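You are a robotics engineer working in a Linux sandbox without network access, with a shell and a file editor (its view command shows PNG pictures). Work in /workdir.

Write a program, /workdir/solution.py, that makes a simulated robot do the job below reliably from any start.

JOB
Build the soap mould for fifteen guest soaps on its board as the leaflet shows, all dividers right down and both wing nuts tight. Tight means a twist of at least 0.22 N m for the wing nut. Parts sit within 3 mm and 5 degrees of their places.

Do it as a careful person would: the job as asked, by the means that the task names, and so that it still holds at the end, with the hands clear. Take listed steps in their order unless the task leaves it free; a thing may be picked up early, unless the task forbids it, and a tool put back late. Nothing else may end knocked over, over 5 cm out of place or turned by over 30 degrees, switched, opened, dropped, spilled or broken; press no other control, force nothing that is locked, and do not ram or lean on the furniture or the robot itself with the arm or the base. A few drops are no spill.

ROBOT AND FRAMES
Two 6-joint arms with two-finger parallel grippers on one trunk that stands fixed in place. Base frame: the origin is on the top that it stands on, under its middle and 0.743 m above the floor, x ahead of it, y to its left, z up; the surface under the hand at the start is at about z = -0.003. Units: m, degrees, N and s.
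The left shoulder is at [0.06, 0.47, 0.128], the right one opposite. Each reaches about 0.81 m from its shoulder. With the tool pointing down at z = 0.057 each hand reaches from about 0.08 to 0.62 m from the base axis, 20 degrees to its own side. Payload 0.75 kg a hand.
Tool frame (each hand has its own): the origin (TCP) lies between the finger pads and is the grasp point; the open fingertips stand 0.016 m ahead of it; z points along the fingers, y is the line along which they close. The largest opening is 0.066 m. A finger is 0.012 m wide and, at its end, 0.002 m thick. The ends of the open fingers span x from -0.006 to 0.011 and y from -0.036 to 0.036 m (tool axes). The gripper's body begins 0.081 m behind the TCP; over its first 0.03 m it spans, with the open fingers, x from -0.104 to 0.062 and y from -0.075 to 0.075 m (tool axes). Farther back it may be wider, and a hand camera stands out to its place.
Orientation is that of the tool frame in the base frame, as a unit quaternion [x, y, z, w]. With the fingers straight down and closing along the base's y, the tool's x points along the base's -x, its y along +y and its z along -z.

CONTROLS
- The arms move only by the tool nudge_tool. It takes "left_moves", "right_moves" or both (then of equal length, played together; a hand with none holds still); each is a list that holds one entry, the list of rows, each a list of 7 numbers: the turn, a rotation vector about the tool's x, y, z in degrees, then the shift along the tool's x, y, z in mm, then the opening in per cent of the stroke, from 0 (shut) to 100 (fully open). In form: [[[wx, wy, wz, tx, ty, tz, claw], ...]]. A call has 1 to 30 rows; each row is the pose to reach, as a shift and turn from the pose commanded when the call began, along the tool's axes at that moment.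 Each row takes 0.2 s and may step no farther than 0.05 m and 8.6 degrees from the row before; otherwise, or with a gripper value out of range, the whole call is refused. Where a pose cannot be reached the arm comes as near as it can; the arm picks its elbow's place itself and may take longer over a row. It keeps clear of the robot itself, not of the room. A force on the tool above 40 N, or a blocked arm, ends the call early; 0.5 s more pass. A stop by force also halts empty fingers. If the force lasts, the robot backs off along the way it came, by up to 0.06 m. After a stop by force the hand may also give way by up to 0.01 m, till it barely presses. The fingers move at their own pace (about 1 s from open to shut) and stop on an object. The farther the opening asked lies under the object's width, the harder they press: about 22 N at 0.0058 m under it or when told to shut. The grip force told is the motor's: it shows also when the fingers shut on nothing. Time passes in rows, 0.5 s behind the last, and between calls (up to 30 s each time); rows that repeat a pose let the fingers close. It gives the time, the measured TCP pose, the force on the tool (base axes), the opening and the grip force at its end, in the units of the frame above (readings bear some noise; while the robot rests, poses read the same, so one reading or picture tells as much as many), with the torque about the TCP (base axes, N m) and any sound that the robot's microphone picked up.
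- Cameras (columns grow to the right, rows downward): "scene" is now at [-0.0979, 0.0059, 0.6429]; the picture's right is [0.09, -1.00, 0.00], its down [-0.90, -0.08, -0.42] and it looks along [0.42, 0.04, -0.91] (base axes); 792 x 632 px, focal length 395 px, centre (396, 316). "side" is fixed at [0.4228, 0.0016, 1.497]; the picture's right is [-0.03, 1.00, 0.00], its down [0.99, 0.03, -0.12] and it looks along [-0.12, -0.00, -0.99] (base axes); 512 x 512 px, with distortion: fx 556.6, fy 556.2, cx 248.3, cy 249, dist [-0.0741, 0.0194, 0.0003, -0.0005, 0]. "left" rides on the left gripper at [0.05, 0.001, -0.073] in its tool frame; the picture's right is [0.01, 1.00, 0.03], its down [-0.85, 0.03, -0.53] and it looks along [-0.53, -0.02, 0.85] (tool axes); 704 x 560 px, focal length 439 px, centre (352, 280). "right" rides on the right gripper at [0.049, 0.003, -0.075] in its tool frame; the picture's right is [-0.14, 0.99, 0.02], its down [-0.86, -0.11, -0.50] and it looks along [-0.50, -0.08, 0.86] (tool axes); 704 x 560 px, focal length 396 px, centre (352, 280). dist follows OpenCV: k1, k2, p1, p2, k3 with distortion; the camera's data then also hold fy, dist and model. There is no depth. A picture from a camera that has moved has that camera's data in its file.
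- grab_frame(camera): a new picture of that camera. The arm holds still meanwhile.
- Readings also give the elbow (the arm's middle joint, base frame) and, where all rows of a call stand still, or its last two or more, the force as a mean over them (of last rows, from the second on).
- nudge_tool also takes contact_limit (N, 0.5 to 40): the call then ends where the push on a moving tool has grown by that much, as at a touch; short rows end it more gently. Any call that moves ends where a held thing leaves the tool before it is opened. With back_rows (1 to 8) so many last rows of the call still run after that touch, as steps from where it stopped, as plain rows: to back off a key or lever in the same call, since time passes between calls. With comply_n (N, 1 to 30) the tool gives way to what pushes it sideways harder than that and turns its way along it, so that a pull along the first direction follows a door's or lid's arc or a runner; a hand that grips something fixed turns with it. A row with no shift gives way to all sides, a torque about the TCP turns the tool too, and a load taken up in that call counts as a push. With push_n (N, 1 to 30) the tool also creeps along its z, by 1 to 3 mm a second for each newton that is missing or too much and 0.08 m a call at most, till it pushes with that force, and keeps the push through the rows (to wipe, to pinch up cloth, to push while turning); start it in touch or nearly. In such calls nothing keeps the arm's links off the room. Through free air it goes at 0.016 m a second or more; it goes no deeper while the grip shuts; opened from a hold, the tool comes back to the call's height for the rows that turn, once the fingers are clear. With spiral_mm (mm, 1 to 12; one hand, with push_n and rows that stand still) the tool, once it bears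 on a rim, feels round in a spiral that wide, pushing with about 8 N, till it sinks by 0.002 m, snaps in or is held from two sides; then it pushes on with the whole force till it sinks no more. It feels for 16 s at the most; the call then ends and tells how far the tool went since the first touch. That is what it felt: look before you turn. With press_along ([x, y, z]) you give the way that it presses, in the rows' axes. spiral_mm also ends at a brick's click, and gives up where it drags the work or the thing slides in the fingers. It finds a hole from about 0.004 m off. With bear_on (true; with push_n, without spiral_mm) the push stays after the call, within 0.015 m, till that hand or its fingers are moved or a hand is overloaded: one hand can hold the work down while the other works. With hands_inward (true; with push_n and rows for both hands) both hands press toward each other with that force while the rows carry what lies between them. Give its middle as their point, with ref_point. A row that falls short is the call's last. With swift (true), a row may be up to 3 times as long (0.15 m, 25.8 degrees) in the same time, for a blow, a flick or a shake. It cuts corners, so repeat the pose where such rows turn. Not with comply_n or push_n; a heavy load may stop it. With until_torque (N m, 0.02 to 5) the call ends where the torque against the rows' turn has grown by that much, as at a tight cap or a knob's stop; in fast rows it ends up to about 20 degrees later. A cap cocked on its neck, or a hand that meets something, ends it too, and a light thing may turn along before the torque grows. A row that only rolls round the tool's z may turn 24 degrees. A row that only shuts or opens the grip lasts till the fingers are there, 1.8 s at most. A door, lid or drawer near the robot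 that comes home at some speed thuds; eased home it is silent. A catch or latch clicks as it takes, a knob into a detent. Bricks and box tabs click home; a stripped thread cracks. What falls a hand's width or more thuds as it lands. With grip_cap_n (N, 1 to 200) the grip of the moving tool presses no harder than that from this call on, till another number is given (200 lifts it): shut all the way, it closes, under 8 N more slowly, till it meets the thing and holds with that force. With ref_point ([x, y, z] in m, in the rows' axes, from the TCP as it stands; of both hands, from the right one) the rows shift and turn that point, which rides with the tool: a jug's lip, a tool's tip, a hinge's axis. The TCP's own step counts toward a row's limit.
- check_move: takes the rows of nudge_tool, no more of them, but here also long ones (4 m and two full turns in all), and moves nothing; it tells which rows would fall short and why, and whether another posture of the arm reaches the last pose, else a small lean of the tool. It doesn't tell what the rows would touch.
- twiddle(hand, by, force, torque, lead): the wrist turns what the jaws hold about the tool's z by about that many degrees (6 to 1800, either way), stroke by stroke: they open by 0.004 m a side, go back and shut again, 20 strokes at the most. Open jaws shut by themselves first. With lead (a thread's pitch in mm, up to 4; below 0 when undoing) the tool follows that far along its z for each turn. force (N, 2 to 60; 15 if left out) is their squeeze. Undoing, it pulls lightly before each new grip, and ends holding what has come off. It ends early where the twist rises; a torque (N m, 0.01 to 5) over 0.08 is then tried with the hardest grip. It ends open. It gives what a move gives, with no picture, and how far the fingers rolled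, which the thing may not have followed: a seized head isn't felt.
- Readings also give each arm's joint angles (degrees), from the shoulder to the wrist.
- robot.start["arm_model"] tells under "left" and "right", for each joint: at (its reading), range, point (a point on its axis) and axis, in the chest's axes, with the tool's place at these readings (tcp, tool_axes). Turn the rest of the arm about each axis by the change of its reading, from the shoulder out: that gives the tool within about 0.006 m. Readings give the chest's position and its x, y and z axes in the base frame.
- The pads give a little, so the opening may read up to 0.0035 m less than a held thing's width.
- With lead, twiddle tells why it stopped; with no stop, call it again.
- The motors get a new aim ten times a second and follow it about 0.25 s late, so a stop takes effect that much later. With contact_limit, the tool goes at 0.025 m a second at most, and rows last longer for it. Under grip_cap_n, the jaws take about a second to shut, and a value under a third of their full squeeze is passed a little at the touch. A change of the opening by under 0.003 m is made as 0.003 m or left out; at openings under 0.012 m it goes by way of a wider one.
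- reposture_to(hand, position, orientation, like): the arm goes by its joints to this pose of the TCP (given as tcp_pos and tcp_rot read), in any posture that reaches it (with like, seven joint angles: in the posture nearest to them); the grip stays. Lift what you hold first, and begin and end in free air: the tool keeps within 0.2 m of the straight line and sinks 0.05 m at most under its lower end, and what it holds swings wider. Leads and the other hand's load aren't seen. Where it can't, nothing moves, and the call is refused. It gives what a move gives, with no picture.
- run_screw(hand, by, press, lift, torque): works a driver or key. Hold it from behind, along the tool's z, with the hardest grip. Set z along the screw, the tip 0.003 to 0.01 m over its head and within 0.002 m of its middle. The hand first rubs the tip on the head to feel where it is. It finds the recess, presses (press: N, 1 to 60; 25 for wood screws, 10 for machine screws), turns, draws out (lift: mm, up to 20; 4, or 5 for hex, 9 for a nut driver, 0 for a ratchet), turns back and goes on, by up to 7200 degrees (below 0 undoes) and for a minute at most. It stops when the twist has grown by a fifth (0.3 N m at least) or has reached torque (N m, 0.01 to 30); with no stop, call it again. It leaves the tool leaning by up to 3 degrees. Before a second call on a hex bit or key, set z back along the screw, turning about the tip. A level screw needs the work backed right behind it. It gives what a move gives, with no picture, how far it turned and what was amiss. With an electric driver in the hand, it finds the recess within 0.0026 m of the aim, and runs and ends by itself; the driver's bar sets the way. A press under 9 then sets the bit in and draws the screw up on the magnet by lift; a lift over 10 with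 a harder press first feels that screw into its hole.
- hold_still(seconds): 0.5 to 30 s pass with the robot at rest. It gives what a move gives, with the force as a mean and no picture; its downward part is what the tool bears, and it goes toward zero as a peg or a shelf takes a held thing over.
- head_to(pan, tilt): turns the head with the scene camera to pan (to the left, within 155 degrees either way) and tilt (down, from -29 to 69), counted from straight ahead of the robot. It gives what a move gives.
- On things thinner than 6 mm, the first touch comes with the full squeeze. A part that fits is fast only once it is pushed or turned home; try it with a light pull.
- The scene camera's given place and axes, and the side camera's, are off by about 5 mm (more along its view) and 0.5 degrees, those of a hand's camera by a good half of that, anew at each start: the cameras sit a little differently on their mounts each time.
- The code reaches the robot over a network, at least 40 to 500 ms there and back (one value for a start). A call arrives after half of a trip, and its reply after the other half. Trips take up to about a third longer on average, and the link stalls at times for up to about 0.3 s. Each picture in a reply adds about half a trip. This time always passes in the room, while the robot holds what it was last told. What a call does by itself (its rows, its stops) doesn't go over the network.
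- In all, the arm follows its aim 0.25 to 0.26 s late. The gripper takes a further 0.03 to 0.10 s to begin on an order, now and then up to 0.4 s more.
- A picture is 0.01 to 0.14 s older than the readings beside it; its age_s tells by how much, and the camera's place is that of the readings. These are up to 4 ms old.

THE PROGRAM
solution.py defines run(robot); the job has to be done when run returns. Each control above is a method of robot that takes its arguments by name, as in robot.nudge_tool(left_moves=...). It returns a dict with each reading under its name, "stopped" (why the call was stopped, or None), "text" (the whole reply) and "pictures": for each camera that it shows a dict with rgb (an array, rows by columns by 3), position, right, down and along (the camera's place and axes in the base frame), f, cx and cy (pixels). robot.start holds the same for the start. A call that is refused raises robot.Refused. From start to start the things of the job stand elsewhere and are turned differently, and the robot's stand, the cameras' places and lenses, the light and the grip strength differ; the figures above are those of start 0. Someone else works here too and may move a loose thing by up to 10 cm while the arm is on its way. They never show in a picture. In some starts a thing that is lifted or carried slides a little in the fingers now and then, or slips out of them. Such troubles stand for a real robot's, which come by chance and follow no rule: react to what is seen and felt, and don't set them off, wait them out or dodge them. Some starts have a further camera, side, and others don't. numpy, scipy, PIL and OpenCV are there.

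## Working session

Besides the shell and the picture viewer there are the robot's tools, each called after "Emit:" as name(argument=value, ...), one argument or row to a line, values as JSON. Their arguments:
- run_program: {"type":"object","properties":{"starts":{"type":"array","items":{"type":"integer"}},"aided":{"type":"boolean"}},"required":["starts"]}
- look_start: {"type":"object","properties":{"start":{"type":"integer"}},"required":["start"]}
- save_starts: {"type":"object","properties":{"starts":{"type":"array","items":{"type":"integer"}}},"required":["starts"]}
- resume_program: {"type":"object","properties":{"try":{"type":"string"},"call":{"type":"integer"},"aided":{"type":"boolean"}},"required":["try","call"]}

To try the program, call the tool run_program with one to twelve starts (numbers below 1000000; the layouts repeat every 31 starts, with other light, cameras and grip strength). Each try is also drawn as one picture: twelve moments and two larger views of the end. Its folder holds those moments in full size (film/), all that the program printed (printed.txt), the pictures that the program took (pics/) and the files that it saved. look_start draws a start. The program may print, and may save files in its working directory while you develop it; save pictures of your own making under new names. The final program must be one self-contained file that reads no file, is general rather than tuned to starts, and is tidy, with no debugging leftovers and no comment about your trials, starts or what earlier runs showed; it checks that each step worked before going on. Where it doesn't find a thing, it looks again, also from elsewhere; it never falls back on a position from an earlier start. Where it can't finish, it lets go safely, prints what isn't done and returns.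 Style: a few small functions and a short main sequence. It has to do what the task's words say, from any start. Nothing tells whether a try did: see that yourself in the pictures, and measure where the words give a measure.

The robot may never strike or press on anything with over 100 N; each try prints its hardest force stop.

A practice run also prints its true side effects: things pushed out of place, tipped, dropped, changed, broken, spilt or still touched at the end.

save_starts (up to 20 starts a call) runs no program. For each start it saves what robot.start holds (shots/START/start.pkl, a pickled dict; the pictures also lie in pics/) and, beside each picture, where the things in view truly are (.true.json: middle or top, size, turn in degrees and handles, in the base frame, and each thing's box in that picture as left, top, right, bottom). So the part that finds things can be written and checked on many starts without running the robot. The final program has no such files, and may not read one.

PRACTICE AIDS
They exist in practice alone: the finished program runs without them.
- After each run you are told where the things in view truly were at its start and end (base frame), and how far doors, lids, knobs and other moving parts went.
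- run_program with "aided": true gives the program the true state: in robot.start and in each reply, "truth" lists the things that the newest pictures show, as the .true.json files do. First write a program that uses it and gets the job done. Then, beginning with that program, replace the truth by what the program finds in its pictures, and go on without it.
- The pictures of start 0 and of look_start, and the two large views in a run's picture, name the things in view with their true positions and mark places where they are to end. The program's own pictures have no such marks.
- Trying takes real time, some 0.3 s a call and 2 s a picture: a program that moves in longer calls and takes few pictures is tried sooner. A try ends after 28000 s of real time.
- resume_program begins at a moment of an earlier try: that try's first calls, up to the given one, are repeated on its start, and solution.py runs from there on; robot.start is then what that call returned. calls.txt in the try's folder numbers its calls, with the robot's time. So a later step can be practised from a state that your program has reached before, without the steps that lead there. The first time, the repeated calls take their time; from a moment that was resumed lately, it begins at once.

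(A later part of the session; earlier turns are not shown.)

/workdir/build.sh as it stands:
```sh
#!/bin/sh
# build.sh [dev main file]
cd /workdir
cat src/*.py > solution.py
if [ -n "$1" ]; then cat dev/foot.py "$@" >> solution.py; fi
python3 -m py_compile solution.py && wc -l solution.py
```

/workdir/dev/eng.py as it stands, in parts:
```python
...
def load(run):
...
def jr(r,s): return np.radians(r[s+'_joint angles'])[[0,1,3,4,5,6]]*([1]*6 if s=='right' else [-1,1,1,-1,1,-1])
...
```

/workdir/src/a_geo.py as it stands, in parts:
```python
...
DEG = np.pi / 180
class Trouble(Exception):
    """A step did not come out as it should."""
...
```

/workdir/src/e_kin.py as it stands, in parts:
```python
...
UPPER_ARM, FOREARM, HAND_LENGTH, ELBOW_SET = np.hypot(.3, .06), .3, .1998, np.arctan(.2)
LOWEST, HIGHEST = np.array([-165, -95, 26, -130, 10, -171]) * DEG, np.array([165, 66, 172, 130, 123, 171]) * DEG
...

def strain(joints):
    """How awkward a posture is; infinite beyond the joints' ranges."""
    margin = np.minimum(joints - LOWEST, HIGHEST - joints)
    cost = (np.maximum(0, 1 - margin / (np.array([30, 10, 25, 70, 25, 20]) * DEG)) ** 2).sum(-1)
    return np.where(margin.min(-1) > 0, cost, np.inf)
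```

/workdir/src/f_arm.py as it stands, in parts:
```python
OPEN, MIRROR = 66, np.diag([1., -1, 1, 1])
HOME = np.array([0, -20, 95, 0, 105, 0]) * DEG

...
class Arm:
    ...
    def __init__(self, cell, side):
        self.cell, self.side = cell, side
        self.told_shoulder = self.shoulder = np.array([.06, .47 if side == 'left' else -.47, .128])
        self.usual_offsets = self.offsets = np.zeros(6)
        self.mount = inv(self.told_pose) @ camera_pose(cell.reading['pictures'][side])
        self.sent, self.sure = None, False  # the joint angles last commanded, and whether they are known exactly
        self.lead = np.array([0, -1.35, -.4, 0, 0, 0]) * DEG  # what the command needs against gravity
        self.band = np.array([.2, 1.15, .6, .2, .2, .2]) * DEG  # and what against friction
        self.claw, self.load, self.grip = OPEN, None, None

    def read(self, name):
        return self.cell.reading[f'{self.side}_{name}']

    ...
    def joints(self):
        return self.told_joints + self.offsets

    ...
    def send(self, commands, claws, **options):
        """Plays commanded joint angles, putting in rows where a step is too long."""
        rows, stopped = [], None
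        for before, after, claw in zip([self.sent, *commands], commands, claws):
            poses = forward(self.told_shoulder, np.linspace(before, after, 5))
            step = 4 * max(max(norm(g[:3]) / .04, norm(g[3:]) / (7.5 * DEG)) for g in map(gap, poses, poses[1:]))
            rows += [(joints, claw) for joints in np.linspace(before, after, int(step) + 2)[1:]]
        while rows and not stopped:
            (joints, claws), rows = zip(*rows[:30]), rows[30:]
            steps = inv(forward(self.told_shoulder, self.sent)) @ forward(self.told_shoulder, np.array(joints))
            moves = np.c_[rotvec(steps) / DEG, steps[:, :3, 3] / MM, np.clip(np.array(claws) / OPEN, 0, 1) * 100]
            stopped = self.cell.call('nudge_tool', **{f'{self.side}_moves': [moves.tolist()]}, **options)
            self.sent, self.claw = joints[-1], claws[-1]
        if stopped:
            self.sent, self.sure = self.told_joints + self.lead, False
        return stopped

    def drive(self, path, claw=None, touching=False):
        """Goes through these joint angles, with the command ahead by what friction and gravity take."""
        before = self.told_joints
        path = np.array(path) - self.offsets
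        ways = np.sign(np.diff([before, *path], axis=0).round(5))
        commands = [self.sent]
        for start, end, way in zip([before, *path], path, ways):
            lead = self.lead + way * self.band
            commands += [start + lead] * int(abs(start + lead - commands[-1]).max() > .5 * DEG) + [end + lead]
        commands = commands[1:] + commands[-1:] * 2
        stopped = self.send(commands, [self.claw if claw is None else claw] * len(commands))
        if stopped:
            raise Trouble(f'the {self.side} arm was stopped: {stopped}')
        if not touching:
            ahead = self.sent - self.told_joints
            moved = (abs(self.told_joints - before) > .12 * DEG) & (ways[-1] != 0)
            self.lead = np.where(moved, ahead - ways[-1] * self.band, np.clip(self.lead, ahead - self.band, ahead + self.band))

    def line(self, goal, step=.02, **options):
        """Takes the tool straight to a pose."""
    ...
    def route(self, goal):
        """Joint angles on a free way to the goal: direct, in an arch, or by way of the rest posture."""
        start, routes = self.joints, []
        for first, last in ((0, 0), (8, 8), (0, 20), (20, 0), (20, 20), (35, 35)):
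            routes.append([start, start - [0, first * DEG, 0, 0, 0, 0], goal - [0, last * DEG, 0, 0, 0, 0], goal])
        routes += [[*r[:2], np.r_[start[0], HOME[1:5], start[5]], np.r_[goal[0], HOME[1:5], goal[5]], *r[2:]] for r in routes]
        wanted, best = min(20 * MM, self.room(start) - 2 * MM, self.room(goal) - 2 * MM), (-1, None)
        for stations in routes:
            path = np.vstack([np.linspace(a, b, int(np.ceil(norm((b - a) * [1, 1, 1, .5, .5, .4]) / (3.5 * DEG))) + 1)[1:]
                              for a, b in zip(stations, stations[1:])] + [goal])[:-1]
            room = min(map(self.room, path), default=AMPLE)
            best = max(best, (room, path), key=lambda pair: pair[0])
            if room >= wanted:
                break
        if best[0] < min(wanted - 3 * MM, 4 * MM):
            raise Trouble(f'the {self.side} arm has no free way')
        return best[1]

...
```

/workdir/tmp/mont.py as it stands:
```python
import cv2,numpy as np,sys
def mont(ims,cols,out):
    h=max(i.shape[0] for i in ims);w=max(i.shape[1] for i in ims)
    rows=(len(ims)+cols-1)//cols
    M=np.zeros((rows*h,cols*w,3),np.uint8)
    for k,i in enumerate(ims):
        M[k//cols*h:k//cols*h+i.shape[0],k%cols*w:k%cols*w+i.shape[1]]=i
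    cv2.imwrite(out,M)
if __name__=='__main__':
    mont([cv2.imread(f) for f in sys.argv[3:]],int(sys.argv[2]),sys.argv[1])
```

```bash
cd /workdir/dev && python3 -c "
from eng import *
log=pickle.load(open('/workdir/runs/007_start9/log.pkl','rb'))
print(log[4]['name'],[(t['name']) for t in log[4]['r'].get('truth')][:3], len(log[3]['r'].get('truth')),len(log[5]['r'].get('truth')))
for n in range(47,67):
    e=log[n];r=e['r']
    if 'clock' in r: print(n,r['clock'],len(e['kw']['right_moves'][0]),jr(r,'right')/DEG, e['drive']['sent']/DEG if 'drive' in e else '', repr(r['text'][:200]) if n in(50,51,52,63,64,65) else '')
"
```

```text
grab_frame ['long wall', 'end wall', 'long wall'] 16 16
47 145.3 30 [ 97.1 -61.9 151.2 -31.6 100.4  -1.1]  
48 146.1 29 [ 96.1 -61.7 151.1 -31.4 100.4  -1.1] [-40.41 -23.53 148.27  52.2   99.68  51.31] 
50 152.7 27 [  87.9  -49.8  143.    15.6   55.7 -130. ] [-54.8  -19.77 151.33  42.09  44.74 -72.57] 'clock: 152.7\nleft_tcp_pos: [0.2979, 0.4683, 0.311]\nleft_tcp_rot: [0.016, 1.0, -0.011, -0.002]\nleft_force: [2.6, -1.5, -8.4]\nleft_mean force: [1.89, -1.05, -8.22]\nleft_moment: [0.1, -0.39, 0.07]\nleft_o'
52 160.1 30 [ 65.8 -40.3 128.4  48.1  71.  -27.6]  'clock: 160.1\nleft_tcp_pos: [0.2979, 0.4683, 0.311]\nleft_tcp_rot: [0.016, 1.0, -0.011, -0.002]\nleft_force: [2.1, -0.5, -9.0]\nleft_moment: [0.04, -0.38, 0.07]\nleft_opening: 0.066\nleft_grip_force: 0.0\nle'
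53 166.6 30 [ 48.6 -29.6 118.2  74.4  80.3  93.2]  
54 170.2 15 [ 42.5 -25.2 115.6  85.   81.3 146.9] [-125.23  -28.69  160.84   69.54   39.28  177.63] 
56 178.0 30 [107.9  -8.9  88.  -72.6  59.8 144. ]  
57 179.2 3 [109.5  -7.7  87.8 -78.5  60.2 144.9] [-81.56  25.23 110.91 -43.86  65.25 158.66] 
59 186.1 30 [103.8  -0.8  69.5 -58.4  80.1  40.8]  
60 192.7 30 [ 93.5  24.5  29.  -44.2 117.3 -89.1]  
61 194.5 21 [  92.    32.    15.8  -44.8  126.2 -114.4] [-104.98   55.96   95.03   -1.67  107.01 -116.92] 
63 201.9 30 [ 47.9  -9.  108.9  67.2  85.6  17.6]  'clock: 201.9\nleft_tcp_pos: [0.2977, 0.4683, 0.3117]\nleft_tcp_rot: [0.016, 1.0, -0.011, -0.002]\nleft_force: [1.8, -0.2, -9.2]\nleft_moment: [0.09, -0.39, 0.06]\nleft_opening: 0.066\nleft_grip_force: 0.0\nl'
64 208.4 30 [ 53.1  -0.8 138.5 124.9 108.8 119.2]  'clock: 208.4\nleft_tcp_pos: [0.2977, 0.4683, 0.3118]\nleft_tcp_rot: [0.016, 1.0, -0.011, -0.002]\nleft_force: [1.5, -0.6, -8.7]\nleft_moment: [0.1, -0.38, 0.01]\nleft_opening: 0.066\nleft_grip_force: 0.2\nle'
65 210.2 6 [ 55.9   0.4 140.3 131.2 110.9 132.3] [-193.4    11.39  183.24   79.71   67.    155.45] 'clock: 210.2\nleft_tcp_pos: [0.2977, 0.4683, 0.3118]\nleft_tcp_rot: [0.016, 1.0, -0.011, -0.002]\nleft_force: [1.7, -1.0, -8.3]\nleft_mean force: [1.69, -1.0, -8.39]\nleft_moment: [0.1, -0.37, 0.07]\nleft_o'
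```

```bash
cd /workdir/dev && python3 -c "
from eng import *
log=pickle.load(open('/workdir/runs/007_start9/log.pkl','rb'))
for n in range(26,49):
    e=log[n];r=e['r']
    if 'clock' in r and 'right_moves' in e['kw']: print(n,r['clock'],len(e['kw']['right_moves'][0]),jr(r,'right')/DEG, *([e['drive'][k]/DEG for k in('before','sent')] if 'drive' in e else ''))
print(log[42]['r']['text'][-900:]);print(log[42]['r'].keys())
print([ (n,e['name'],'target' in e) for n,e in enumerate(log)][26:42])
"
```

```text
42 131.6 18 [50.7 -7.8 95.6 -0.4 89.1  5.6] [  0.04 -18.81  95.1   -0.12 104.86   0.13] [50.76 -8.01 95.94 -0.49 88.89  5.76]
44 138.8 30 [119.7 -60.9 141.1 -44.1  98.6 -11.6]
45 141.2 9 [134.  -73.9 152.2 -54.5  99.1 -17.5] [50.74 -7.84 95.67 -0.45 89.16  5.7 ] [136.97 -74.28 152.39 -55.33 101.26 -15.88]
47 145.3 30 [ 97.1 -61.9 151.2 -31.6 100.4  -1.1]
48 146.1 29 [ 96.1 -61.7 151.1 -31.4 100.4  -1.1] [134.34 -73.97 152.3  -54.52  99.27 -17.22] [-40.41 -23.53 148.27  52.2   99.68  51.31]
clock: 131.6
left_tcp_pos: [0.2979, 0.4683, 0.3109]
left_tcp_rot: [0.016, 1.0, -0.011, -0.002]
left_force: [2.3, -0.9, -8.6]
left_mean force: [1.95, -0.8, -8.58]
left_moment: [0.12, -0.4, 0.06]
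left_opening: 0.066
left_grip_force: 0.2
left_joint angles: [-0.7, -20.6, 0.0, 95.0, 1.3, 106.0, -2.2]
left_elbow: [0.0098, 0.469, 0.4299]
right_tcp_pos: [0.2693, -0.2164, 0.2452]
right_tcp_rot: [-0.383, 0.924, 0.009, 0.025]
right_force: [0.9, 0.5, 6.1]
right_mean force: [0.86, -0.28, 5.47]
right_moment: [-0.14, 0.27, 0.02]
right_opening: 0.066
right_grip_force: 0.1
right_joint angles: [50.7, -7.8, 0.0, 95.6, -0.4, 89.1, 5.6]
right_elbow: [0.072, -0.4561, 0.4331]
right joints allow a turn about the tool's z of: [170.0, -180.0]
chest position: [-0.0001, -0.0001, 0.128]
chest axes: [[1.0, 0.0, 0.0], [0.0, 1.0, 0.0], [0.0, 0.0, 1.0]]
head pan, tilt: [0.1, 63.9]
dict_keys(['stopped', 'text', 'clock', 'left_tcp_pos', 'left_tcp_rot', 'left_force', 'left_mean force', 'left_moment', 'left_opening', 'left_grip_force', 'left_joint angles', 'left_elbow', 'right_tcp_pos', 'right_tcp_rot', 'right_force', 'right_mean force', 'right_moment', 'right_opening', 'right_grip_force', 'right_joint angles', 'right_elbow', "right joints allow a turn about the tool's z of", 'chest position', 'chest axes', 'head pan, tilt', 'truth', 'pictures'])
[(26, 'nudge_tool', False), (27, 'nudge_tool', False), (28, 'nudge_tool', False), (29, 'grab_frame', True), (30, 'nudge_tool', False), (31, 'nudge_tool', False), (32, 'grab_frame', True), (33, 'nudge_tool', False), (34, 'grab_frame', True), (35, 'nudge_tool', False), (36, 'grab_frame', True), (37, 'nudge_tool', False), (38, 'grab_frame', True), (39, 'nudge_tool', False), (40, 'grab_frame', True), (41, 'nudge_tool', False)]
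```

```bash
cd /workdir && python3 - <<'E'
s=open('src/e_kin.py').read()
s=s[:s.index('def strain')]+'''def wrist_radius(joints):
    lift, elbow = joints[..., 1], joints[..., 2]
    return UPPER_ARM * np.sin(lift + ELBOW_SET) + FOREARM * np.sin(lift + elbow)


def strain(joints):
    """How awkward a posture is; infinite beyond the joints' ranges or with the wrist above the shoulder."""
    margin = np.minimum(joints - LOWEST, HIGHEST - joints) / (np.array([30, 10, 25, 70, 25, 20]) * DEG)
    margin = np.concatenate([margin, (wrist_radius(joints)[..., None] - .1) / .08], axis=-1)
    return np.where(margin.min(-1) > 0, (np.maximum(0, 1 - margin) ** 2).sum(-1), np.inf)


'''
open('src/e_kin.py','w').write(s)
s=open('src/f_arm.py').read()
s=s.replace('''        for stations in routes:
''','''        for stations in routes:
            if wrist_radius(np.array(stations)).min() < .06:
                continue
''')
s=s.replace('''            ahead = self.sent - self.told_joints
''','''            ahead = self.sent - self.told_joints
            if abs(ahead - SAG).max() > 5 * DEG:
                self.lose_track()
                raise Trouble(f'the {self.side} arm fell short')
''')
s=s.replace('''            self.sent, self.sure = self.told_joints + self.lead, False
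        return stopped
''','''            self.lose_track()
        return stopped

    def lose_track(self):
        self.sent, self.lead, self.sure = self.told_joints + SAG, SAG, False
''')
s=s.replace("self.lead = np.array([0, -1.35, -.4, 0, 0, 0]) * DEG","self.lead = SAG").replace("HOME = np.array([0, -20, 95, 0, 105, 0]) * DEG","HOME, SAG = np.array([0, -20, 95, 0, 105, 0]) * DEG, np.array([0, -1.35, -.4, 0, 0, 0]) * DEG")
open('src/f_arm.py','w').write(s)
E
./build.sh dev/m1.py
```

```text
834 solution.py
```

Emit:
run_program(
  starts=[2,3,4,8,9,12,13,16,21,26,28,30],
  aided=true,
)

```text
start 2: the program ran to its end; ended at 120 s after 40 calls; force stops 0; side effects: none; picture: runs/008_start2/film.png
truly, at the start (base frame, m): long wall middle [0.389, 0.291, 0.015], turned -18.0 degrees; end wall middle [0.435, 0.091, 0.015], turned 130.0 degrees; long wall middle [0.438, 0.379, 0.015], turned -5.0 degrees; end wall middle [0.449, -0.057, 0.015], turned 14.0 degrees; long divider middle [0.317, -0.122, 0.022], turned -2.0 degrees; long divider middle [0.316, -0.158, 0.022], turned -2.0 degrees; short divider middle [0.315, -0.194, 0.022], turned -2.0 degrees; short divider middle [0.314, -0.23, 0.022], turned -2.0 degrees; short divider middle [0.313, -0.266, 0.022], turned -2.0 degrees; short divider middle [0.312, -0.302, 0.022], turned -2.0 degrees; clamp bar middle [0.405, 0.426, 0.003], turned -91.0 degrees; clamp bar middle [0.437, 0.547, 0.003], turned -5.0 degrees; wing nut middle [0.196, 0.5, -0.001], turned 35.0 degrees; wing nut middle [0.181, 0.554, -0.001], turned -29.0 degrees; leaflet middle [0.638, 0.092, 0.125], turned -91.0 degrees
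truly, at the end (base frame, m): long wall middle [0.389, 0.291, 0.015], turned -18.0 degrees; end wall middle [0.435, 0.091, 0.015], turned 130.0 degrees; long wall middle [0.438, 0.379, 0.015], turned -5.0 degrees; end wall middle [0.449, -0.057, 0.015], turned 14.0 degrees; long divider middle [0.317, -0.122, 0.022], turned -2.0 degrees; long divider middle [0.316, -0.158, 0.022], turned -2.0 degrees; short divider middle [0.315, -0.194, 0.022], turned -2.0 degrees; short divider middle [0.314, -0.23, 0.022], turned -2.0 degrees; short divider middle [0.313, -0.266, 0.022], turned -2.0 degrees; short divider middle [0.312, -0.302, 0.022], turned -2.0 degrees; clamp bar middle [0.405, 0.426, 0.003], turned -91.0 degrees; clamp bar middle [0.437, 0.547, 0.003], turned -5.0 degrees; wing nut middle [0.196, 0.5, -0.001], turned 35.0 degrees; wing nut middle [0.181, 0.554, -0.001], turned -29.0 degrees; soap flake jar middle [0.665, -0.429, 0.049], turned -142.0 degrees
~~~~^^^^^^
  File "solution.py", line 606, in travel
    self.drive(path if len(path) else [goal], claw)
    ~~~~~~~~~~^^^^^^^^^^^^^^^^^^^^^^^^^^^^^^^^^^^^^
  File "solution.py", line 795, in drive
    _drive(self, path, *a, **k)
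    ~~~~~~^^^^^^^^^^^^^^^^^^^^^
  File "solution.py", line 574, in drive
    raise Trouble(f'the {self.side} arm fell short')
<run_path>.Trouble: the left arm fell short

start 3: the program ran to its end; ended at 132 s after 40 calls; force stops 0; side effects: none; picture: runs/008_start3/film.png
truly, at the start (base frame, m): long wall middle [0.307, 0.252, 0.02], turned 9.0 degrees; end wall middle [0.134, -0.065, 0.02], turned -68.0 degrees; long wall middle [0.225, 0.29, 0.02], turned 12.0 degrees; end wall middle [0.413, 0.208, 0.02], turned -164.0 degrees; long divider middle [0.327, -0.21, 0.028], turned 9.0 degrees; long divider middle [0.333, -0.246, 0.028], turned 9.0 degrees; short divider middle [0.338, -0.281, 0.028], turned 9.0 degrees; short divider middle [0.344, -0.317, 0.028], turned 9.0 degrees; short divider middle [0.35, -0.352, 0.028], turned 9.0 degrees; short divider middle [0.355, -0.388, 0.028], turned 9.0 degrees; clamp bar middle [0.38, 0.385, 0.008], turned 115.0 degrees; clamp bar middle [0.322, 0.464, 0.008], turned -45.0 degrees; wing nut middle [0.163, 0.347, 0.008], turned -104.0 degrees; wing nut middle [0.041, 0.267, 0.005], turned -173.0 degrees; leaflet middle [0.574, -0.029, 0.131], turned -68.0 degrees
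truly, at the end (base frame, m): long wall middle [0.307, 0.252, 0.02], turned 9.0 degrees; end wall middle [0.134, -0.065, 0.02], turned -68.0 degrees; long wall middle [0.225, 0.29, 0.02], turned 12.0 degrees; end wall middle [0.413, 0.208, 0.02], turned -164.0 degrees; long divider middle [0.327, -0.21, 0.028], turned 9.0 degrees; long divider middle [0.333, -0.246, 0.028], turned 9.0 degrees; short divider middle [0.338, -0.281, 0.028], turned 9.0 degrees; short divider middle [0.344, -0.317, 0.028], turned 9.0 degrees; short divider middle [0.35, -0.352, 0.028], turned 9.0 degrees; short divider middle [0.355, -0.388, 0.028], turned 9.0 degrees; clamp bar middle [0.38, 0.385, 0.008], turned 115.0 degrees; clamp bar middle [0.322, 0.464, 0.008], turned -45.0 degrees; wing nut middle [0.163, 0.347, 0.008], turned -104.0 degrees; wing nut middle [0.041, 0.267, 0.005], turned -173.0 degrees
~~~~^^^^^^
  File "solution.py", line 606, in travel
    self.drive(path if len(path) else [goal], claw)
    ~~~~~~~~~~^^^^^^^^^^^^^^^^^^^^^^^^^^^^^^^^^^^^^
  File "solution.py", line 795, in drive
    _drive(self, path, *a, **k)
    ~~~~~~^^^^^^^^^^^^^^^^^^^^^
  File "solution.py", line 574, in drive
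    raise Trouble(f'the {self.side} arm fell short')
<run_path>.Trouble: the left arm fell short

start 4: the program ran to its end; ended at 257 s after 79 calls; force stops 0; side effects: none; picture: runs/008_start4/film.png
truly, at the start (base frame, m): long wall middle [0.085, 0.29, 0.021], turned 14.0 degrees; end wall middle [0.514, -0.142, 0.021], turned 92.0 degrees; long wall middle [0.129, 0.102, 0.021], turned -174.0 degrees; end wall middle [0.458, -0.192, 0.021], turned -54.0 degrees; long divider middle [0.351, -0.291, 0.028], turned 6.0 degrees; long divider middle [0.355, -0.327, 0.028], turned 6.0 degrees; short divider middle [0.359, -0.362, 0.028], turned 6.0 degrees; short divider middle [0.362, -0.398, 0.028], turned 6.0 degrees; short divider middle [0.369, -0.433, 0.028], turned 6.0 degrees; short divider middle [0.342, -0.471, 0.028], turned 6.0 degrees; clamp bar middle [0.362, 0.218, 0.009], turned -83.0 degrees; clamp bar middle [0.351, 0.407, 0.009], turned -100.0 degrees; wing nut middle [0.242, 0.232, 0.005], turned 27.0 degrees; wing nut middle [0.231, 0.385, 0.005], turned 60.0 degrees; leaflet middle [0.629, 0.045, 0.131], turned -86.0 degrees
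truly, at the end (base frame, m): long wall middle [0.085, 0.29, 0.021], turned 14.0 degrees; end wall middle [0.514, -0.142, 0.021], turned 92.0 degrees; long wall middle [0.129, 0.102, 0.021], turned -174.0 degrees; end wall middle [0.458, -0.192, 0.021], turned -54.0 degrees; long divider middle [0.351, -0.291, 0.028], turned 6.0 degrees; long divider middle [0.355, -0.327, 0.028], turned 6.0 degrees; short divider middle [0.359, -0.362, 0.028], turned 6.0 degrees; short divider middle [0.362, -0.398, 0.028], turned 6.0 degrees; short divider middle [0.369, -0.433, 0.028], turned 6.0 degrees; short divider middle [0.342, -0.471, 0.028], turned 6.0 degrees; clamp bar middle [0.362, 0.218, 0.009], turned -83.0 degrees; clamp bar middle [0.351, 0.407, 0.009], turned -100.0 degrees; wing nut middle [0.242, 0.232, 0.005], turned 27.0 degrees; wing nut middle [0.231, 0.385, 0.005], turned 60.0 degrees

start 8: the program ran to its end; ended at 294 s after 82 calls; force stops 0; side effects: none; picture: runs/008_start8/film.png
truly, at the start (base frame, m): long wall middle [0.294, 0.273, 0.016], turned 13.0 degrees; end wall middle [0.441, 0.117, 0.016], turned -139.0 degrees; long wall middle [0.346, 0.348, 0.016], turned -176.0 degrees; end wall middle [0.462, -0.081, 0.016], turned 46.0 degrees; long divider middle [0.351, -0.163, 0.023], turned 8.0 degrees; long divider middle [0.356, -0.199, 0.023], turned 8.0 degrees; short divider middle [0.361, -0.235, 0.023], turned 8.0 degrees; short divider middle [0.371, -0.27, 0.023], turned 9.0 degrees; short divider middle [0.372, -0.306, 0.023], turned 8.0 degrees; short divider middle [0.377, -0.342, 0.023], turned 8.0 degrees; clamp bar middle [0.373, 0.412, 0.004], turned -69.0 degrees; clamp bar middle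 [0.297, 0.485, 0.004], turned -89.0 degrees; wing nut middle [0.098, 0.346, 0.0], turned 50.0 degrees; wing nut middle [0.25, 0.406, 0.0], turned 42.0 degrees; leaflet middle [0.625, 0.103, 0.126], turned -82.0 degrees; cornflower jar middle [0.669, -0.292, 0.05], turned -126.0 degrees
truly, at the end (base frame, m): long wall middle [0.294, 0.273, 0.016], turned 13.0 degrees; end wall middle [0.441, 0.117, 0.016], turned -139.0 degrees; long wall middle [0.346, 0.348, 0.016], turned -176.0 degrees; end wall middle [0.462, -0.081, 0.016], turned 46.0 degrees; long divider middle [0.351, -0.163, 0.023], turned 8.0 degrees; long divider middle [0.356, -0.199, 0.023], turned 8.0 degrees; short divider middle [0.361, -0.235, 0.023], turned 8.0 degrees; short divider middle [0.371, -0.27, 0.023], turned 9.0 degrees; short divider middle [0.372, -0.306, 0.023], turned 8.0 degrees; short divider middle [0.377, -0.342, 0.023], turned 8.0 degrees; clamp bar middle [0.373, 0.412, 0.004], turned -69.0 degrees; clamp bar middle [0.297, 0.485, 0.004], turned -89.0 degrees; wing nut middle [0.098, 0.346, 0.0], turned 50.0 degrees; wing nut middle [0.25, 0.406, 0.0], turned 42.0 degrees

start 9: the program ran to its end; ended at 276 s after 80 calls; force stops 0; side effects: none; picture: runs/008_start9/film.png
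truly, at the start (base frame, m): long wall middle [0.219, 0.333, 0.015], turned 14.0 degrees; end wall middle [0.455, -0.127, 0.015], turned -114.0 degrees; long wall middle [0.459, 0.105, 0.015], turned -1.0 degrees; end wall middle [0.379, -0.341, 0.015], turned 32.0 degrees; long divider middle [0.301, -0.399, 0.022], turned -7.0 degrees; long divider middle [0.296, -0.434, 0.022], turned -7.0 degrees; short divider middle [0.292, -0.47, 0.022], turned -7.0 degrees; short divider middle [0.288, -0.506, 0.022], turned -7.0 degrees; short divider middle [0.283, -0.541, 0.022], turned -7.0 degrees; short divider middle [0.279, -0.577, 0.022], turned -7.0 degrees; clamp bar middle [0.407, 0.158, 0.003], turned -94.0 degrees; clamp bar middle [0.438, 0.236, 0.003], turned 107.0 degrees; wing nut middle [0.261, 0.043, -0.001], turned -151.0 degrees; wing nut middle [0.261, 0.186, -0.001], turned 108.0 degrees
truly, at the end (base frame, m): long wall middle [0.219, 0.333, 0.015], turned 14.0 degrees; end wall middle [0.455, -0.127, 0.015], turned -114.0 degrees; long wall middle [0.459, 0.105, 0.015], turned -1.0 degrees; end wall middle [0.379, -0.341, 0.015], turned 32.0 degrees; long divider middle [0.301, -0.399, 0.022], turned -7.0 degrees; long divider middle [0.296, -0.434, 0.022], turned -7.0 degrees; short divider middle [0.292, -0.47, 0.022], turned -7.0 degrees; short divider middle [0.288, -0.506, 0.022], turned -7.0 degrees; short divider middle [0.283, -0.541, 0.022], turned -7.0 degrees; short divider middle [0.279, -0.577, 0.022], turned -7.0 degrees; clamp bar middle [0.407, 0.158, 0.003], turned -94.0 degrees; clamp bar middle [0.438, 0.236, 0.003], turned 107.0 degrees; wing nut middle [0.261, 0.043, -0.001], turned -151.0 degrees; wing nut middle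 [0.261, 0.186, -0.001], turned 108.0 degrees; cornflower jar middle [0.562, -0.61, 0.049], turned -92.0 degrees; leaflet middle [0.614, -0.235, 0.125], turned -96.0 degrees

start 12: the program ran to its end; ended at 250 s after 75 calls; force stops 0; side effects: none; picture: runs/008_start12/film.png
truly, at the start (base frame, m): long wall middle [0.304, 0.228, 0.015], turned 12.0 degrees; end wall middle [0.418, 0.086, 0.015], turned 97.0 degrees; long wall middle [0.325, 0.297, 0.015], turned 7.0 degrees; end wall middle [0.482, -0.096, 0.015], turned 71.0 degrees; long divider middle [0.384, -0.204, 0.022], turned 8.0 degrees; long divider middle [0.389, -0.24, 0.022], turned 8.0 degrees; short divider middle [0.394, -0.275, 0.022], turned 8.0 degrees; short divider middle [0.399, -0.311, 0.022], turned 8.0 degrees; short divider middle [0.405, -0.346, 0.022], turned 8.0 degrees; short divider middle [0.41, -0.382, 0.022], turned 8.0 degrees; clamp bar middle [0.303, 0.354, 0.003], turned -85.0 degrees; clamp bar middle [0.322, 0.472, 0.003], turned 61.0 degrees; wing nut middle [0.059, 0.241, -0.001], turned -13.0 degrees; wing nut middle [0.069, 0.338, -0.001], turned 102.0 degrees; leaflet middle [0.684, -0.012, 0.125], turned -81.0 degrees
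truly, at the end (base frame, m): long wall middle [0.304, 0.228, 0.015], turned 12.0 degrees; end wall middle [0.418, 0.086, 0.015], turned 97.0 degrees; long wall middle [0.325, 0.297, 0.015], turned 7.0 degrees; end wall middle [0.482, -0.096, 0.015], turned 71.0 degrees; long divider middle [0.384, -0.204, 0.022], turned 8.0 degrees; long divider middle [0.389, -0.24, 0.022], turned 8.0 degrees; short divider middle [0.394, -0.275, 0.022], turned 8.0 degrees; short divider middle [0.399, -0.311, 0.022], turned 8.0 degrees; short divider middle [0.405, -0.346, 0.022], turned 8.0 degrees; short divider middle [0.41, -0.382, 0.022], turned 8.0 degrees; clamp bar middle [0.303, 0.354, 0.003], turned -85.0 degrees; clamp bar middle [0.322, 0.472, 0.003], turned 61.0 degrees; wing nut middle [0.059, 0.241, -0.001], turned -13.0 degrees; wing nut middle [0.069, 0.338, -0.001], turned 102.0 degrees

start 13: the program ran to its end; ended at 132 s after 40 calls; force stops 0; side effects: none; picture: runs/008_start13/film.png
truly, at the start (base frame, m): long wall middle [0.223, 0.179, 0.015], turned 21.0 degrees; end wall middle [0.557, -0.254, 0.015], turned -59.0 degrees; long wall middle [0.225, 0.237, 0.015], turned -164.0 degrees; end wall middle [0.426, 0.03, 0.015], turned -89.0 degrees; long divider middle [0.375, -0.244, 0.023], turned 14.0 degrees; long divider middle [0.383, -0.279, 0.023], turned 14.0 degrees; short divider middle [0.392, -0.314, 0.023], turned 14.0 degrees; short divider middle [0.401, -0.349, 0.023], turned 14.0 degrees; short divider middle [0.384, -0.391, 0.023], turned 14.0 degrees; short divider middle [0.418, -0.418, 0.023], turned 14.0 degrees; clamp bar middle [-0.012, 0.256, 0.003], turned 167.0 degrees; clamp bar middle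 [0.376, 0.406, 0.003], turned -48.0 degrees; wing nut middle [0.169, 0.33, 0.0], turned -174.0 degrees; wing nut middle [0.051, 0.257, 0.0], turned -79.0 degrees; leaflet middle [0.628, 0.052, 0.125], turned -75.0 degrees
truly, at the end (base frame, m): long wall middle [0.223, 0.179, 0.015], turned 21.0 degrees; end wall middle [0.557, -0.254, 0.015], turned -59.0 degrees; long wall middle [0.225, 0.237, 0.015], turned -164.0 degrees; end wall middle [0.426, 0.03, 0.015], turned -89.0 degrees; long divider middle [0.375, -0.244, 0.023], turned 14.0 degrees; long divider middle [0.383, -0.279, 0.023], turned 14.0 degrees; short divider middle [0.392, -0.314, 0.023], turned 14.0 degrees; short divider middle [0.401, -0.349, 0.023], turned 14.0 degrees; short divider middle [0.384, -0.391, 0.023], turned 14.0 degrees; short divider middle [0.418, -0.418, 0.023], turned 14.0 degrees; clamp bar middle [-0.012, 0.256, 0.003], turned 167.0 degrees; clamp bar middle [0.376, 0.406, 0.003], turned -48.0 degrees; wing nut middle [0.169, 0.33, 0.0], turned -174.0 degrees; wing nut middle [0.051, 0.257, 0.0], turned -79.0 degrees
~~~~^^^^^^
  File "solution.py", line 606, in travel
    self.drive(path if len(path) else [goal], claw)
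    ~~~~~~~~~~^^^^^^^^^^^^^^^^^^^^^^^^^^^^^^^^^^^^^
  File "solution.py", line 795, in drive
    _drive(self, path, *a, **k)
    ~~~~~~^^^^^^^^^^^^^^^^^^^^^
  File "solution.py", line 574, in drive
    raise Trouble(f'the {self.side} arm fell short')
<run_path>.Trouble: the left arm fell short

start 16: the program ran to its end; ended at 246 s after 76 calls; force stops 0; side effects: none; picture: runs/008_start16/film.png
truly, at the start (base frame, m): long wall middle [0.206, 0.14, 0.021], turned -150.0 degrees; end wall middle [0.138, -0.055, 0.021], turned 74.0 degrees; long wall middle [0.297, 0.27, 0.021], turned 26.0 degrees; end wall middle [0.391, -0.011, 0.021], turned 97.0 degrees; long divider middle [0.339, -0.261, 0.028], turned 13.0 degrees; long divider middle [0.347, -0.296, 0.028], turned 13.0 degrees; short divider middle [0.355, -0.331, 0.028], turned 13.0 degrees; short divider middle [0.363, -0.367, 0.028], turned 13.0 degrees; short divider middle [0.37, -0.402, 0.028], turned 13.0 degrees; short divider middle [0.378, -0.437, 0.028], turned 13.0 degrees; clamp bar middle [0.284, 0.337, 0.009], turned -74.0 degrees; clamp bar middle [0.07, 0.351, 0.009], turned -88.0 degrees; wing nut middle [0.076, 0.219, 0.005], turned 60.0 degrees; wing nut middle [0.222, 0.496, 0.005], turned -28.0 degrees; leaflet middle [0.605, 0.009, 0.131], turned -77.0 degrees; cornflower jar middle [0.685, -0.325, 0.055], turned -54.0 degrees
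truly, at the end (base frame, m): long wall middle [0.206, 0.14, 0.021], turned -150.0 degrees; end wall middle [0.138, -0.055, 0.021], turned 74.0 degrees; long wall middle [0.297, 0.27, 0.021], turned 26.0 degrees; end wall middle [0.391, -0.011, 0.021], turned 97.0 degrees; long divider middle [0.339, -0.261, 0.028], turned 13.0 degrees; long divider middle [0.347, -0.296, 0.028], turned 13.0 degrees; short divider middle [0.355, -0.331, 0.028], turned 13.0 degrees; short divider middle [0.363, -0.367, 0.028], turned 13.0 degrees; short divider middle [0.37, -0.402, 0.028], turned 13.0 degrees; short divider middle [0.378, -0.437, 0.028], turned 13.0 degrees; clamp bar middle [0.303, 0.383, 0.009], turned -74.0 degrees; clamp bar middle [0.07, 0.351, 0.009], turned -88.0 degrees; wing nut middle [0.076, 0.219, 0.005], turned 60.0 degrees; wing nut middle [0.222, 0.496, 0.005], turned -28.0 degrees

start 21: the program ran to its end; ended at 137 s after 40 calls; force stops 0; side effects: none; picture: runs/008_start21/film.png
truly, at the start (base frame, m): long wall middle [0.227, 0.249, 0.017], turned 6.0 degrees; end wall middle [0.387, 0.113, 0.017], turned -97.0 degrees; long wall middle [0.35, 0.322, 0.017], turned -168.0 degrees; end wall middle [0.433, 0.147, 0.017], turned -78.0 degrees; long divider middle [0.329, -0.195, 0.025], turned 6.0 degrees; long divider middle [0.329, -0.231, 0.025], turned 6.0 degrees; short divider middle [0.333, -0.266, 0.025], turned 6.0 degrees; short divider middle [0.337, -0.302, 0.025], turned 6.0 degrees; short divider middle [0.34, -0.338, 0.025], turned 6.0 degrees; short divider middle [0.344, -0.374, 0.025], turned 6.0 degrees; clamp bar middle [0.416, 0.395, 0.005], turned 106.0 degrees; clamp bar middle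 [0.261, 0.505, 0.005], turned 19.0 degrees; wing nut middle [0.063, 0.337, 0.002], turned 5.0 degrees; wing nut middle [0.196, 0.373, 0.002], turned 47.0 degrees; leaflet middle [0.597, 0.088, 0.127], turned -82.0 degrees
truly, at the end (base frame, m): long wall middle [0.227, 0.249, 0.017], turned 6.0 degrees; end wall middle [0.387, 0.113, 0.017], turned -97.0 degrees; long wall middle [0.35, 0.322, 0.017], turned -168.0 degrees; end wall middle [0.433, 0.147, 0.017], turned -78.0 degrees; long divider middle [0.329, -0.195, 0.025], turned 6.0 degrees; long divider middle [0.329, -0.231, 0.025], turned 6.0 degrees; short divider middle [0.333, -0.266, 0.025], turned 6.0 degrees; short divider middle [0.337, -0.302, 0.025], turned 6.0 degrees; short divider middle [0.34, -0.338, 0.025], turned 6.0 degrees; short divider middle [0.344, -0.374, 0.025], turned 6.0 degrees; clamp bar middle [0.416, 0.395, 0.005], turned 106.0 degrees; clamp bar middle [0.261, 0.505, 0.005], turned 19.0 degrees; wing nut middle [0.063, 0.337, 0.002], turned 5.0 degrees; wing nut middle [0.196, 0.373, 0.002], turned 47.0 degrees
~~~~^^^^^^
  File "solution.py", line 606, in travel
    self.drive(path if len(path) else [goal], claw)
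    ~~~~~~~~~~^^^^^^^^^^^^^^^^^^^^^^^^^^^^^^^^^^^^^
  File "solution.py", line 795, in drive
    _drive(self, path, *a, **k)
    ~~~~~~^^^^^^^^^^^^^^^^^^^^^
  File "solution.py", line 574, in drive
    raise Trouble(f'the {self.side} arm fell short')
<run_path>.Trouble: the left arm fell short

start 26: the program ran to its end; ended at 252 s after 76 calls; force stops 0; side effects: none; picture: runs/008_start26/film.png
truly, at the start (base frame, m): long wall middle [0.455, 0.316, 0.018], turned -10.0 degrees; end wall middle [0.518, 0.129, 0.018], turned -152.0 degrees; long wall middle [0.413, 0.388, 0.018], turned -4.0 degrees; end wall middle [0.465, -0.187, 0.018], turned 92.0 degrees; long divider middle [0.323, -0.12, 0.025], turned -8.0 degrees; long divider middle [0.331, -0.157, 0.025], turned -8.0 degrees; short divider middle [0.325, -0.193, 0.025], turned -8.0 degrees; short divider middle [0.32, -0.228, 0.025], turned -8.0 degrees; short divider middle [0.315, -0.264, 0.025], turned -8.0 degrees; short divider middle [0.31, -0.3, 0.025], turned -8.0 degrees; clamp bar middle [0.475, 0.481, 0.006], turned 74.0 degrees; clamp bar middle [0.489, 0.586, 0.006], turned -93.0 degrees; wing nut middle [0.224, 0.383, 0.002], turned -115.0 degrees; wing nut middle [0.257, 0.559, 0.002], turned 150.0 degrees; leaflet middle [0.674, 0.056, 0.128], turned -98.0 degrees
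truly, at the end (base frame, m): long wall middle [0.455, 0.316, 0.018], turned -10.0 degrees; end wall middle [0.518, 0.129, 0.018], turned -152.0 degrees; long wall middle [0.413, 0.388, 0.018], turned -4.0 degrees; end wall middle [0.465, -0.187, 0.018], turned 92.0 degrees; long divider middle [0.323, -0.12, 0.025], turned -8.0 degrees; long divider middle [0.331, -0.157, 0.025], turned -8.0 degrees; short divider middle [0.325, -0.193, 0.025], turned -8.0 degrees; short divider middle [0.32, -0.228, 0.025], turned -8.0 degrees; short divider middle [0.315, -0.264, 0.025], turned -8.0 degrees; short divider middle [0.31, -0.3, 0.025], turned -8.0 degrees; clamp bar middle [0.475, 0.481, 0.006], turned 74.0 degrees; clamp bar middle [0.489, 0.586, 0.006], turned -93.0 degrees; wing nut middle [0.224, 0.383, 0.002], turned -115.0 degrees; wing nut middle [0.257, 0.559, 0.002], turned 150.0 degrees; soap flake jar middle [0.646, -0.472, 0.052], turned -139.0 degrees

start 28: the program ran to its end; ended at 246 s after 73 calls; force stops 0; side effects: none; picture: runs/008_start28/film.png
truly, at the start (base frame, m): long wall middle [0.27, 0.135, 0.018], turned -4.0 degrees; end wall middle [0.439, 0.008, 0.018], turned 5.0 degrees; long wall middle [0.298, 0.19, 0.018], turned 2.0 degrees; end wall middle [0.423, -0.37, 0.018], turned -116.0 degrees; long divider middle [0.28, -0.334, 0.026], turned -3.0 degrees; long divider middle [0.278, -0.37, 0.026], turned -3.0 degrees; short divider middle [0.27, -0.406, 0.026], turned -3.0 degrees; short divider middle [0.293, -0.442, 0.026], turned -3.0 degrees; short divider middle [0.272, -0.478, 0.026], turned -3.0 degrees; short divider middle [0.27, -0.514, 0.026], turned -3.0 degrees; clamp bar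 middle [0.022, 0.325, 0.006], turned 64.0 degrees; clamp bar middle [0.361, 0.356, 0.006], turned -162.0 degrees; wing nut middle [0.275, 0.283, 0.006], turned -96.0 degrees; wing nut middle [0.196, 0.283, 0.002], turned 154.0 degrees; cornflower jar middle [0.624, -0.486, 0.052], turned -107.0 degrees
truly, at the end (base frame, m): long wall middle [0.27, 0.135, 0.018], turned -4.0 degrees; end wall middle [0.439, 0.008, 0.018], turned 5.0 degrees; long wall middle [0.298, 0.19, 0.018], turned 2.0 degrees; end wall middle [0.423, -0.37, 0.018], turned -116.0 degrees; long divider middle [0.28, -0.334, 0.026], turned -3.0 degrees; long divider middle [0.278, -0.37, 0.026], turned -3.0 degrees; short divider middle [0.27, -0.406, 0.026], turned -3.0 degrees; short divider middle [0.293, -0.442, 0.026], turned -3.0 degrees; short divider middle [0.272, -0.478, 0.026], turned -3.0 degrees; short divider middle [0.27, -0.514, 0.026], turned -3.0 degrees; clamp bar middle [0.022, 0.325, 0.006], turned 64.0 degrees; clamp bar middle [0.361, 0.356, 0.006], turned -162.0 degrees; wing nut middle [0.275, 0.283, 0.006], turned -96.0 degrees; wing nut middle [0.196, 0.283, 0.002], turned 154.0 degrees; cornflower jar middle [0.624, -0.486, 0.052], turned -107.0 degrees

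start 30: the program ran to its end; ended at 151 s after 43 calls; force stops 0; side effects: none; picture: runs/008_start30/film.png
truly, at the start (base frame, m): long wall middle [0.332, 0.226, 0.014], turned -7.0 degrees; end wall middle [0.408, 0.078, 0.014], turned 124.0 degrees; long wall middle [0.335, 0.275, 0.014], turned -10.0 degrees; end wall middle [0.359, -0.142, 0.014], turned 74.0 degrees; long divider middle [0.263, -0.237, 0.021], turned -7.0 degrees; long divider middle [0.259, -0.273, 0.021], turned -7.0 degrees; short divider middle [0.255, -0.308, 0.021], turned -7.0 degrees; short divider middle [0.251, -0.344, 0.021], turned -7.0 degrees; short divider middle [0.247, -0.38, 0.021], turned -7.0 degrees; short divider middle [0.242, -0.416, 0.021], turned -7.0 degrees; clamp bar middle [0.302, 0.177, 0.002], turned 81.0 degrees; clamp bar middle [0.349, 0.395, 0.002], turned -78.0 degrees; wing nut middle [0.138, 0.307, -0.002], turned 152.0 degrees; wing nut middle [0.379, 0.322, -0.002], turned -7.0 degrees; leaflet middle [0.56, -0.156, 0.124], turned -106.0 degrees; cornflower jar middle [0.515, -0.485, 0.048], turned -135.0 degrees
truly, at the end (base frame, m): long wall middle [0.332, 0.226, 0.014], turned -7.0 degrees; end wall middle [0.408, 0.078, 0.014], turned 124.0 degrees; long wall middle [0.335, 0.275, 0.014], turned -10.0 degrees; end wall middle [0.359, -0.142, 0.014], turned 74.0 degrees; long divider middle [0.263, -0.237, 0.021], turned -7.0 degrees; long divider middle [0.259, -0.273, 0.021], turned -7.0 degrees; short divider middle [0.255, -0.308, 0.021], turned -7.0 degrees; short divider middle [0.251, -0.344, 0.021], turned -7.0 degrees; short divider middle [0.247, -0.38, 0.021], turned -7.0 degrees; short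 divider middle [0.242, -0.416, 0.021], turned -7.0 degrees; clamp bar middle [0.302, 0.177, 0.002], turned 81.0 degrees; clamp bar middle [0.349, 0.395, 0.002], turned -78.0 degrees; wing nut middle [0.138, 0.307, -0.002], turned 152.0 degrees; wing nut middle [0.379, 0.322, -0.002], turned -7.0 degrees; cornflower jar middle [0.515, -0.485, 0.048], turned -135.0 degrees; soap flake jar middle [0.587, -0.59, 0.048], turned -122.0 degrees
~~~~^^^^^^
  File "solution.py", line 606, in travel
    self.drive(path if len(path) else [goal], claw)
    ~~~~~~~~~~^^^^^^^^^^^^^^^^^^^^^^^^^^^^^^^^^^^^^
  File "solution.py", line 795, in drive
    _drive(self, path, *a, **k)
    ~~~~~~^^^^^^^^^^^^^^^^^^^^^
  File "solution.py", line 574, in drive
    raise Trouble(f'the {self.side} arm fell short')
<run_path>.Trouble: the left arm fell short
```

```bash
cd /workdir; for d in runs/008*; do echo $d; grep -B1 mount $d/notes.txt | grep -v '^--' | sed 's/.*rms/rms/; s/lead.*//' | paste - - ; grep -v -e ' off ' -e mount $d/notes.txt | tail -3 | cut -c1-150; done
```

```text
runs/008_start12
rms [0.98 0.47 0.98 0.18 0.22 0.1 ]	[26] mount [-1.26  1.97  2.28  0.08  0.2  -0.2 ] band [0.14 1.16 0.24 0.25 0.4  0.3 ] 
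rms [0.75 0.51 0.48 0.21 0.19 0.09]	[67] mount [-1.85 -4.72  0.16  0.21  0.06 -0.09] band [0.16 0.97 0.34 0.16 0.28 0.26] 
[75] wall 179 cpu 14 clock 250.2
runs/008_start13
rms [0.52 0.36 0.35 0.09 0.16 0.04]	[26] mount [-2.3   3.24  1.89 -0.37  0.04  0.1 ] band [0.08 0.43 0.32 0.31 0.4  0.07] 
<run_path>.Trouble: the left arm fell short

[40] wall 98 cpu 8 clock 132.0
runs/008_start16
rms [0.41 0.46 0.71 0.14 0.19 0.09]	[29] mount [ 1.62  1.59 -1.55 -0.09  0.36 -0.11] band [0.16 0.82 0.3  0.05 0.29 0.17] 
rms [0.27 0.54 0.51 0.12 0.13 0.09]	[66] mount [-2.23 -1.11 -3.06 -0.04  0.46 -0.04] band [0.19 0.66 0.29 0.15 0.43 0.37] 
[76] wall 179 cpu 15 clock 245.7
runs/008_start2
rms [0.26 0.58 0.5  0.12 0.13 0.05]	[28] mount [ 1.35  1.26 -2.25 -0.22  0.17 -0.12] band [0.1  1.2  0.46 0.19 0.25 0.02] 
<run_path>.Trouble: the left arm fell short

[40] wall 90 cpu 8 clock 120.0
runs/008_start21
rms [0.3  0.37 0.51 0.13 0.18 0.05]	[25] mount [ 0.85  2.28  3.33 -0.08 -0.1   0.07] band [0.08 0.99 0.03 0.13 0.47 0.08] 
<run_path>.Trouble: the left arm fell short

[40] wall 101 cpu 8 clock 137.0
runs/008_start26
rms [0.69 0.51 0.85 0.18 0.25 0.11]	[29] mount [-1.41  1.44  2.17 -0.47 -0.16 -0.07] band [0.14 0.88 0.44 0.19 0.14 0.16] 
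rms [0.62 0.59 0.67 0.18 0.17 0.1 ]	[69] mount [ 0.17 -2.3  -3.34  0.32  0.4  -0.12] band [0.15 1.29 0.36 0.14 0.24 0.22] 
[76] wall 181 cpu 14 clock 252.2
runs/008_start28
rms [0.44 0.5  0.66 0.08 0.14 0.04]	[25] mount [ 0.58  0.63  0.5  -0.05  0.15 -0.26] band [0.17 0.81 0.39 0.13 0.28 0.25] 
rms [0.48 0.52 0.44 0.07 0.12 0.05]	[66] mount [-0.71  0.78  2.72  0.17  0.39  0.12] band [0.12 0.98 0.2  0.21 0.61 0.33] 
[73] wall 179 cpu 14 clock 245.4
runs/008_start3
rms [0.47 0.72 0.54 0.17 0.13 0.11]	[27] mount [0.95 1.47 4.16 0.   0.11 0.03] band [0.07 0.81 0.6  0.3  0.2  0.06] 
<run_path>.Trouble: the left arm fell short

[40] wall 93 cpu 8 clock 131.9
runs/008_start30
rms [0.72 0.51 0.74 0.16 0.12 0.11]	[27] mount [-4.19  0.22  2.44 -0.13  0.15 -0.19] band [0.15 0.48 0.49 0.09 0.21 0.29] 
<run_path>.Trouble: the left arm fell short

[43] wall 109 cpu 8 clock 150.8
runs/008_start4
rms [0.4  0.43 0.59 0.13 0.11 0.06]	[27] mount [-0.49 -0.59  2.21  0.09  0.27 -0.3 ] band [0.07 0.91 0.36 0.21 0.26 0.05] 
rms [0.18 0.47 0.39 0.13 0.1  0.06]	[68] mount [ 2.4   0.69 -1.86  0.32  0.05 -0.2 ] band [0.06 0.84 0.38 0.32 0.16 0.06] 
[79] wall 180 cpu 15 clock 257.4
runs/008_start8
rms [0.43 0.41 0.47 0.22 0.14 0.06]	[30] mount [-0.55  4.43  3.83  0.01  0.27 -0.2 ] band [0.   0.67 0.26 0.19 0.48 0.14] 
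rms [0.55 0.21 0.14 0.14 0.05 0.05]	[73] mount [-0.38  2.02 -1.29  0.3   0.04 -0.1 ] band [0.14 0.58 0.08 0.31 0.4  0.01] 
[82] wall 204 cpu 15 clock 294.0
runs/008_start9
rms [0.52 0.35 0.45 0.14 0.14 0.05]	[26] mount [-2.52  2.66  4.48 -0.28  0.23 -0.23] band [0.08 1.23 0.32 0.25 0.36 0.14] 
rms [0.43 0.43 0.51 0.17 0.1  0.09]	[68] mount [ 2.37 -1.48 -5.43  0.01  0.1   0.15] band [0.12 0.8  0.54 0.3  0.11 0.2 ] 
[80] wall 190 cpu 14 clock 275.8
```

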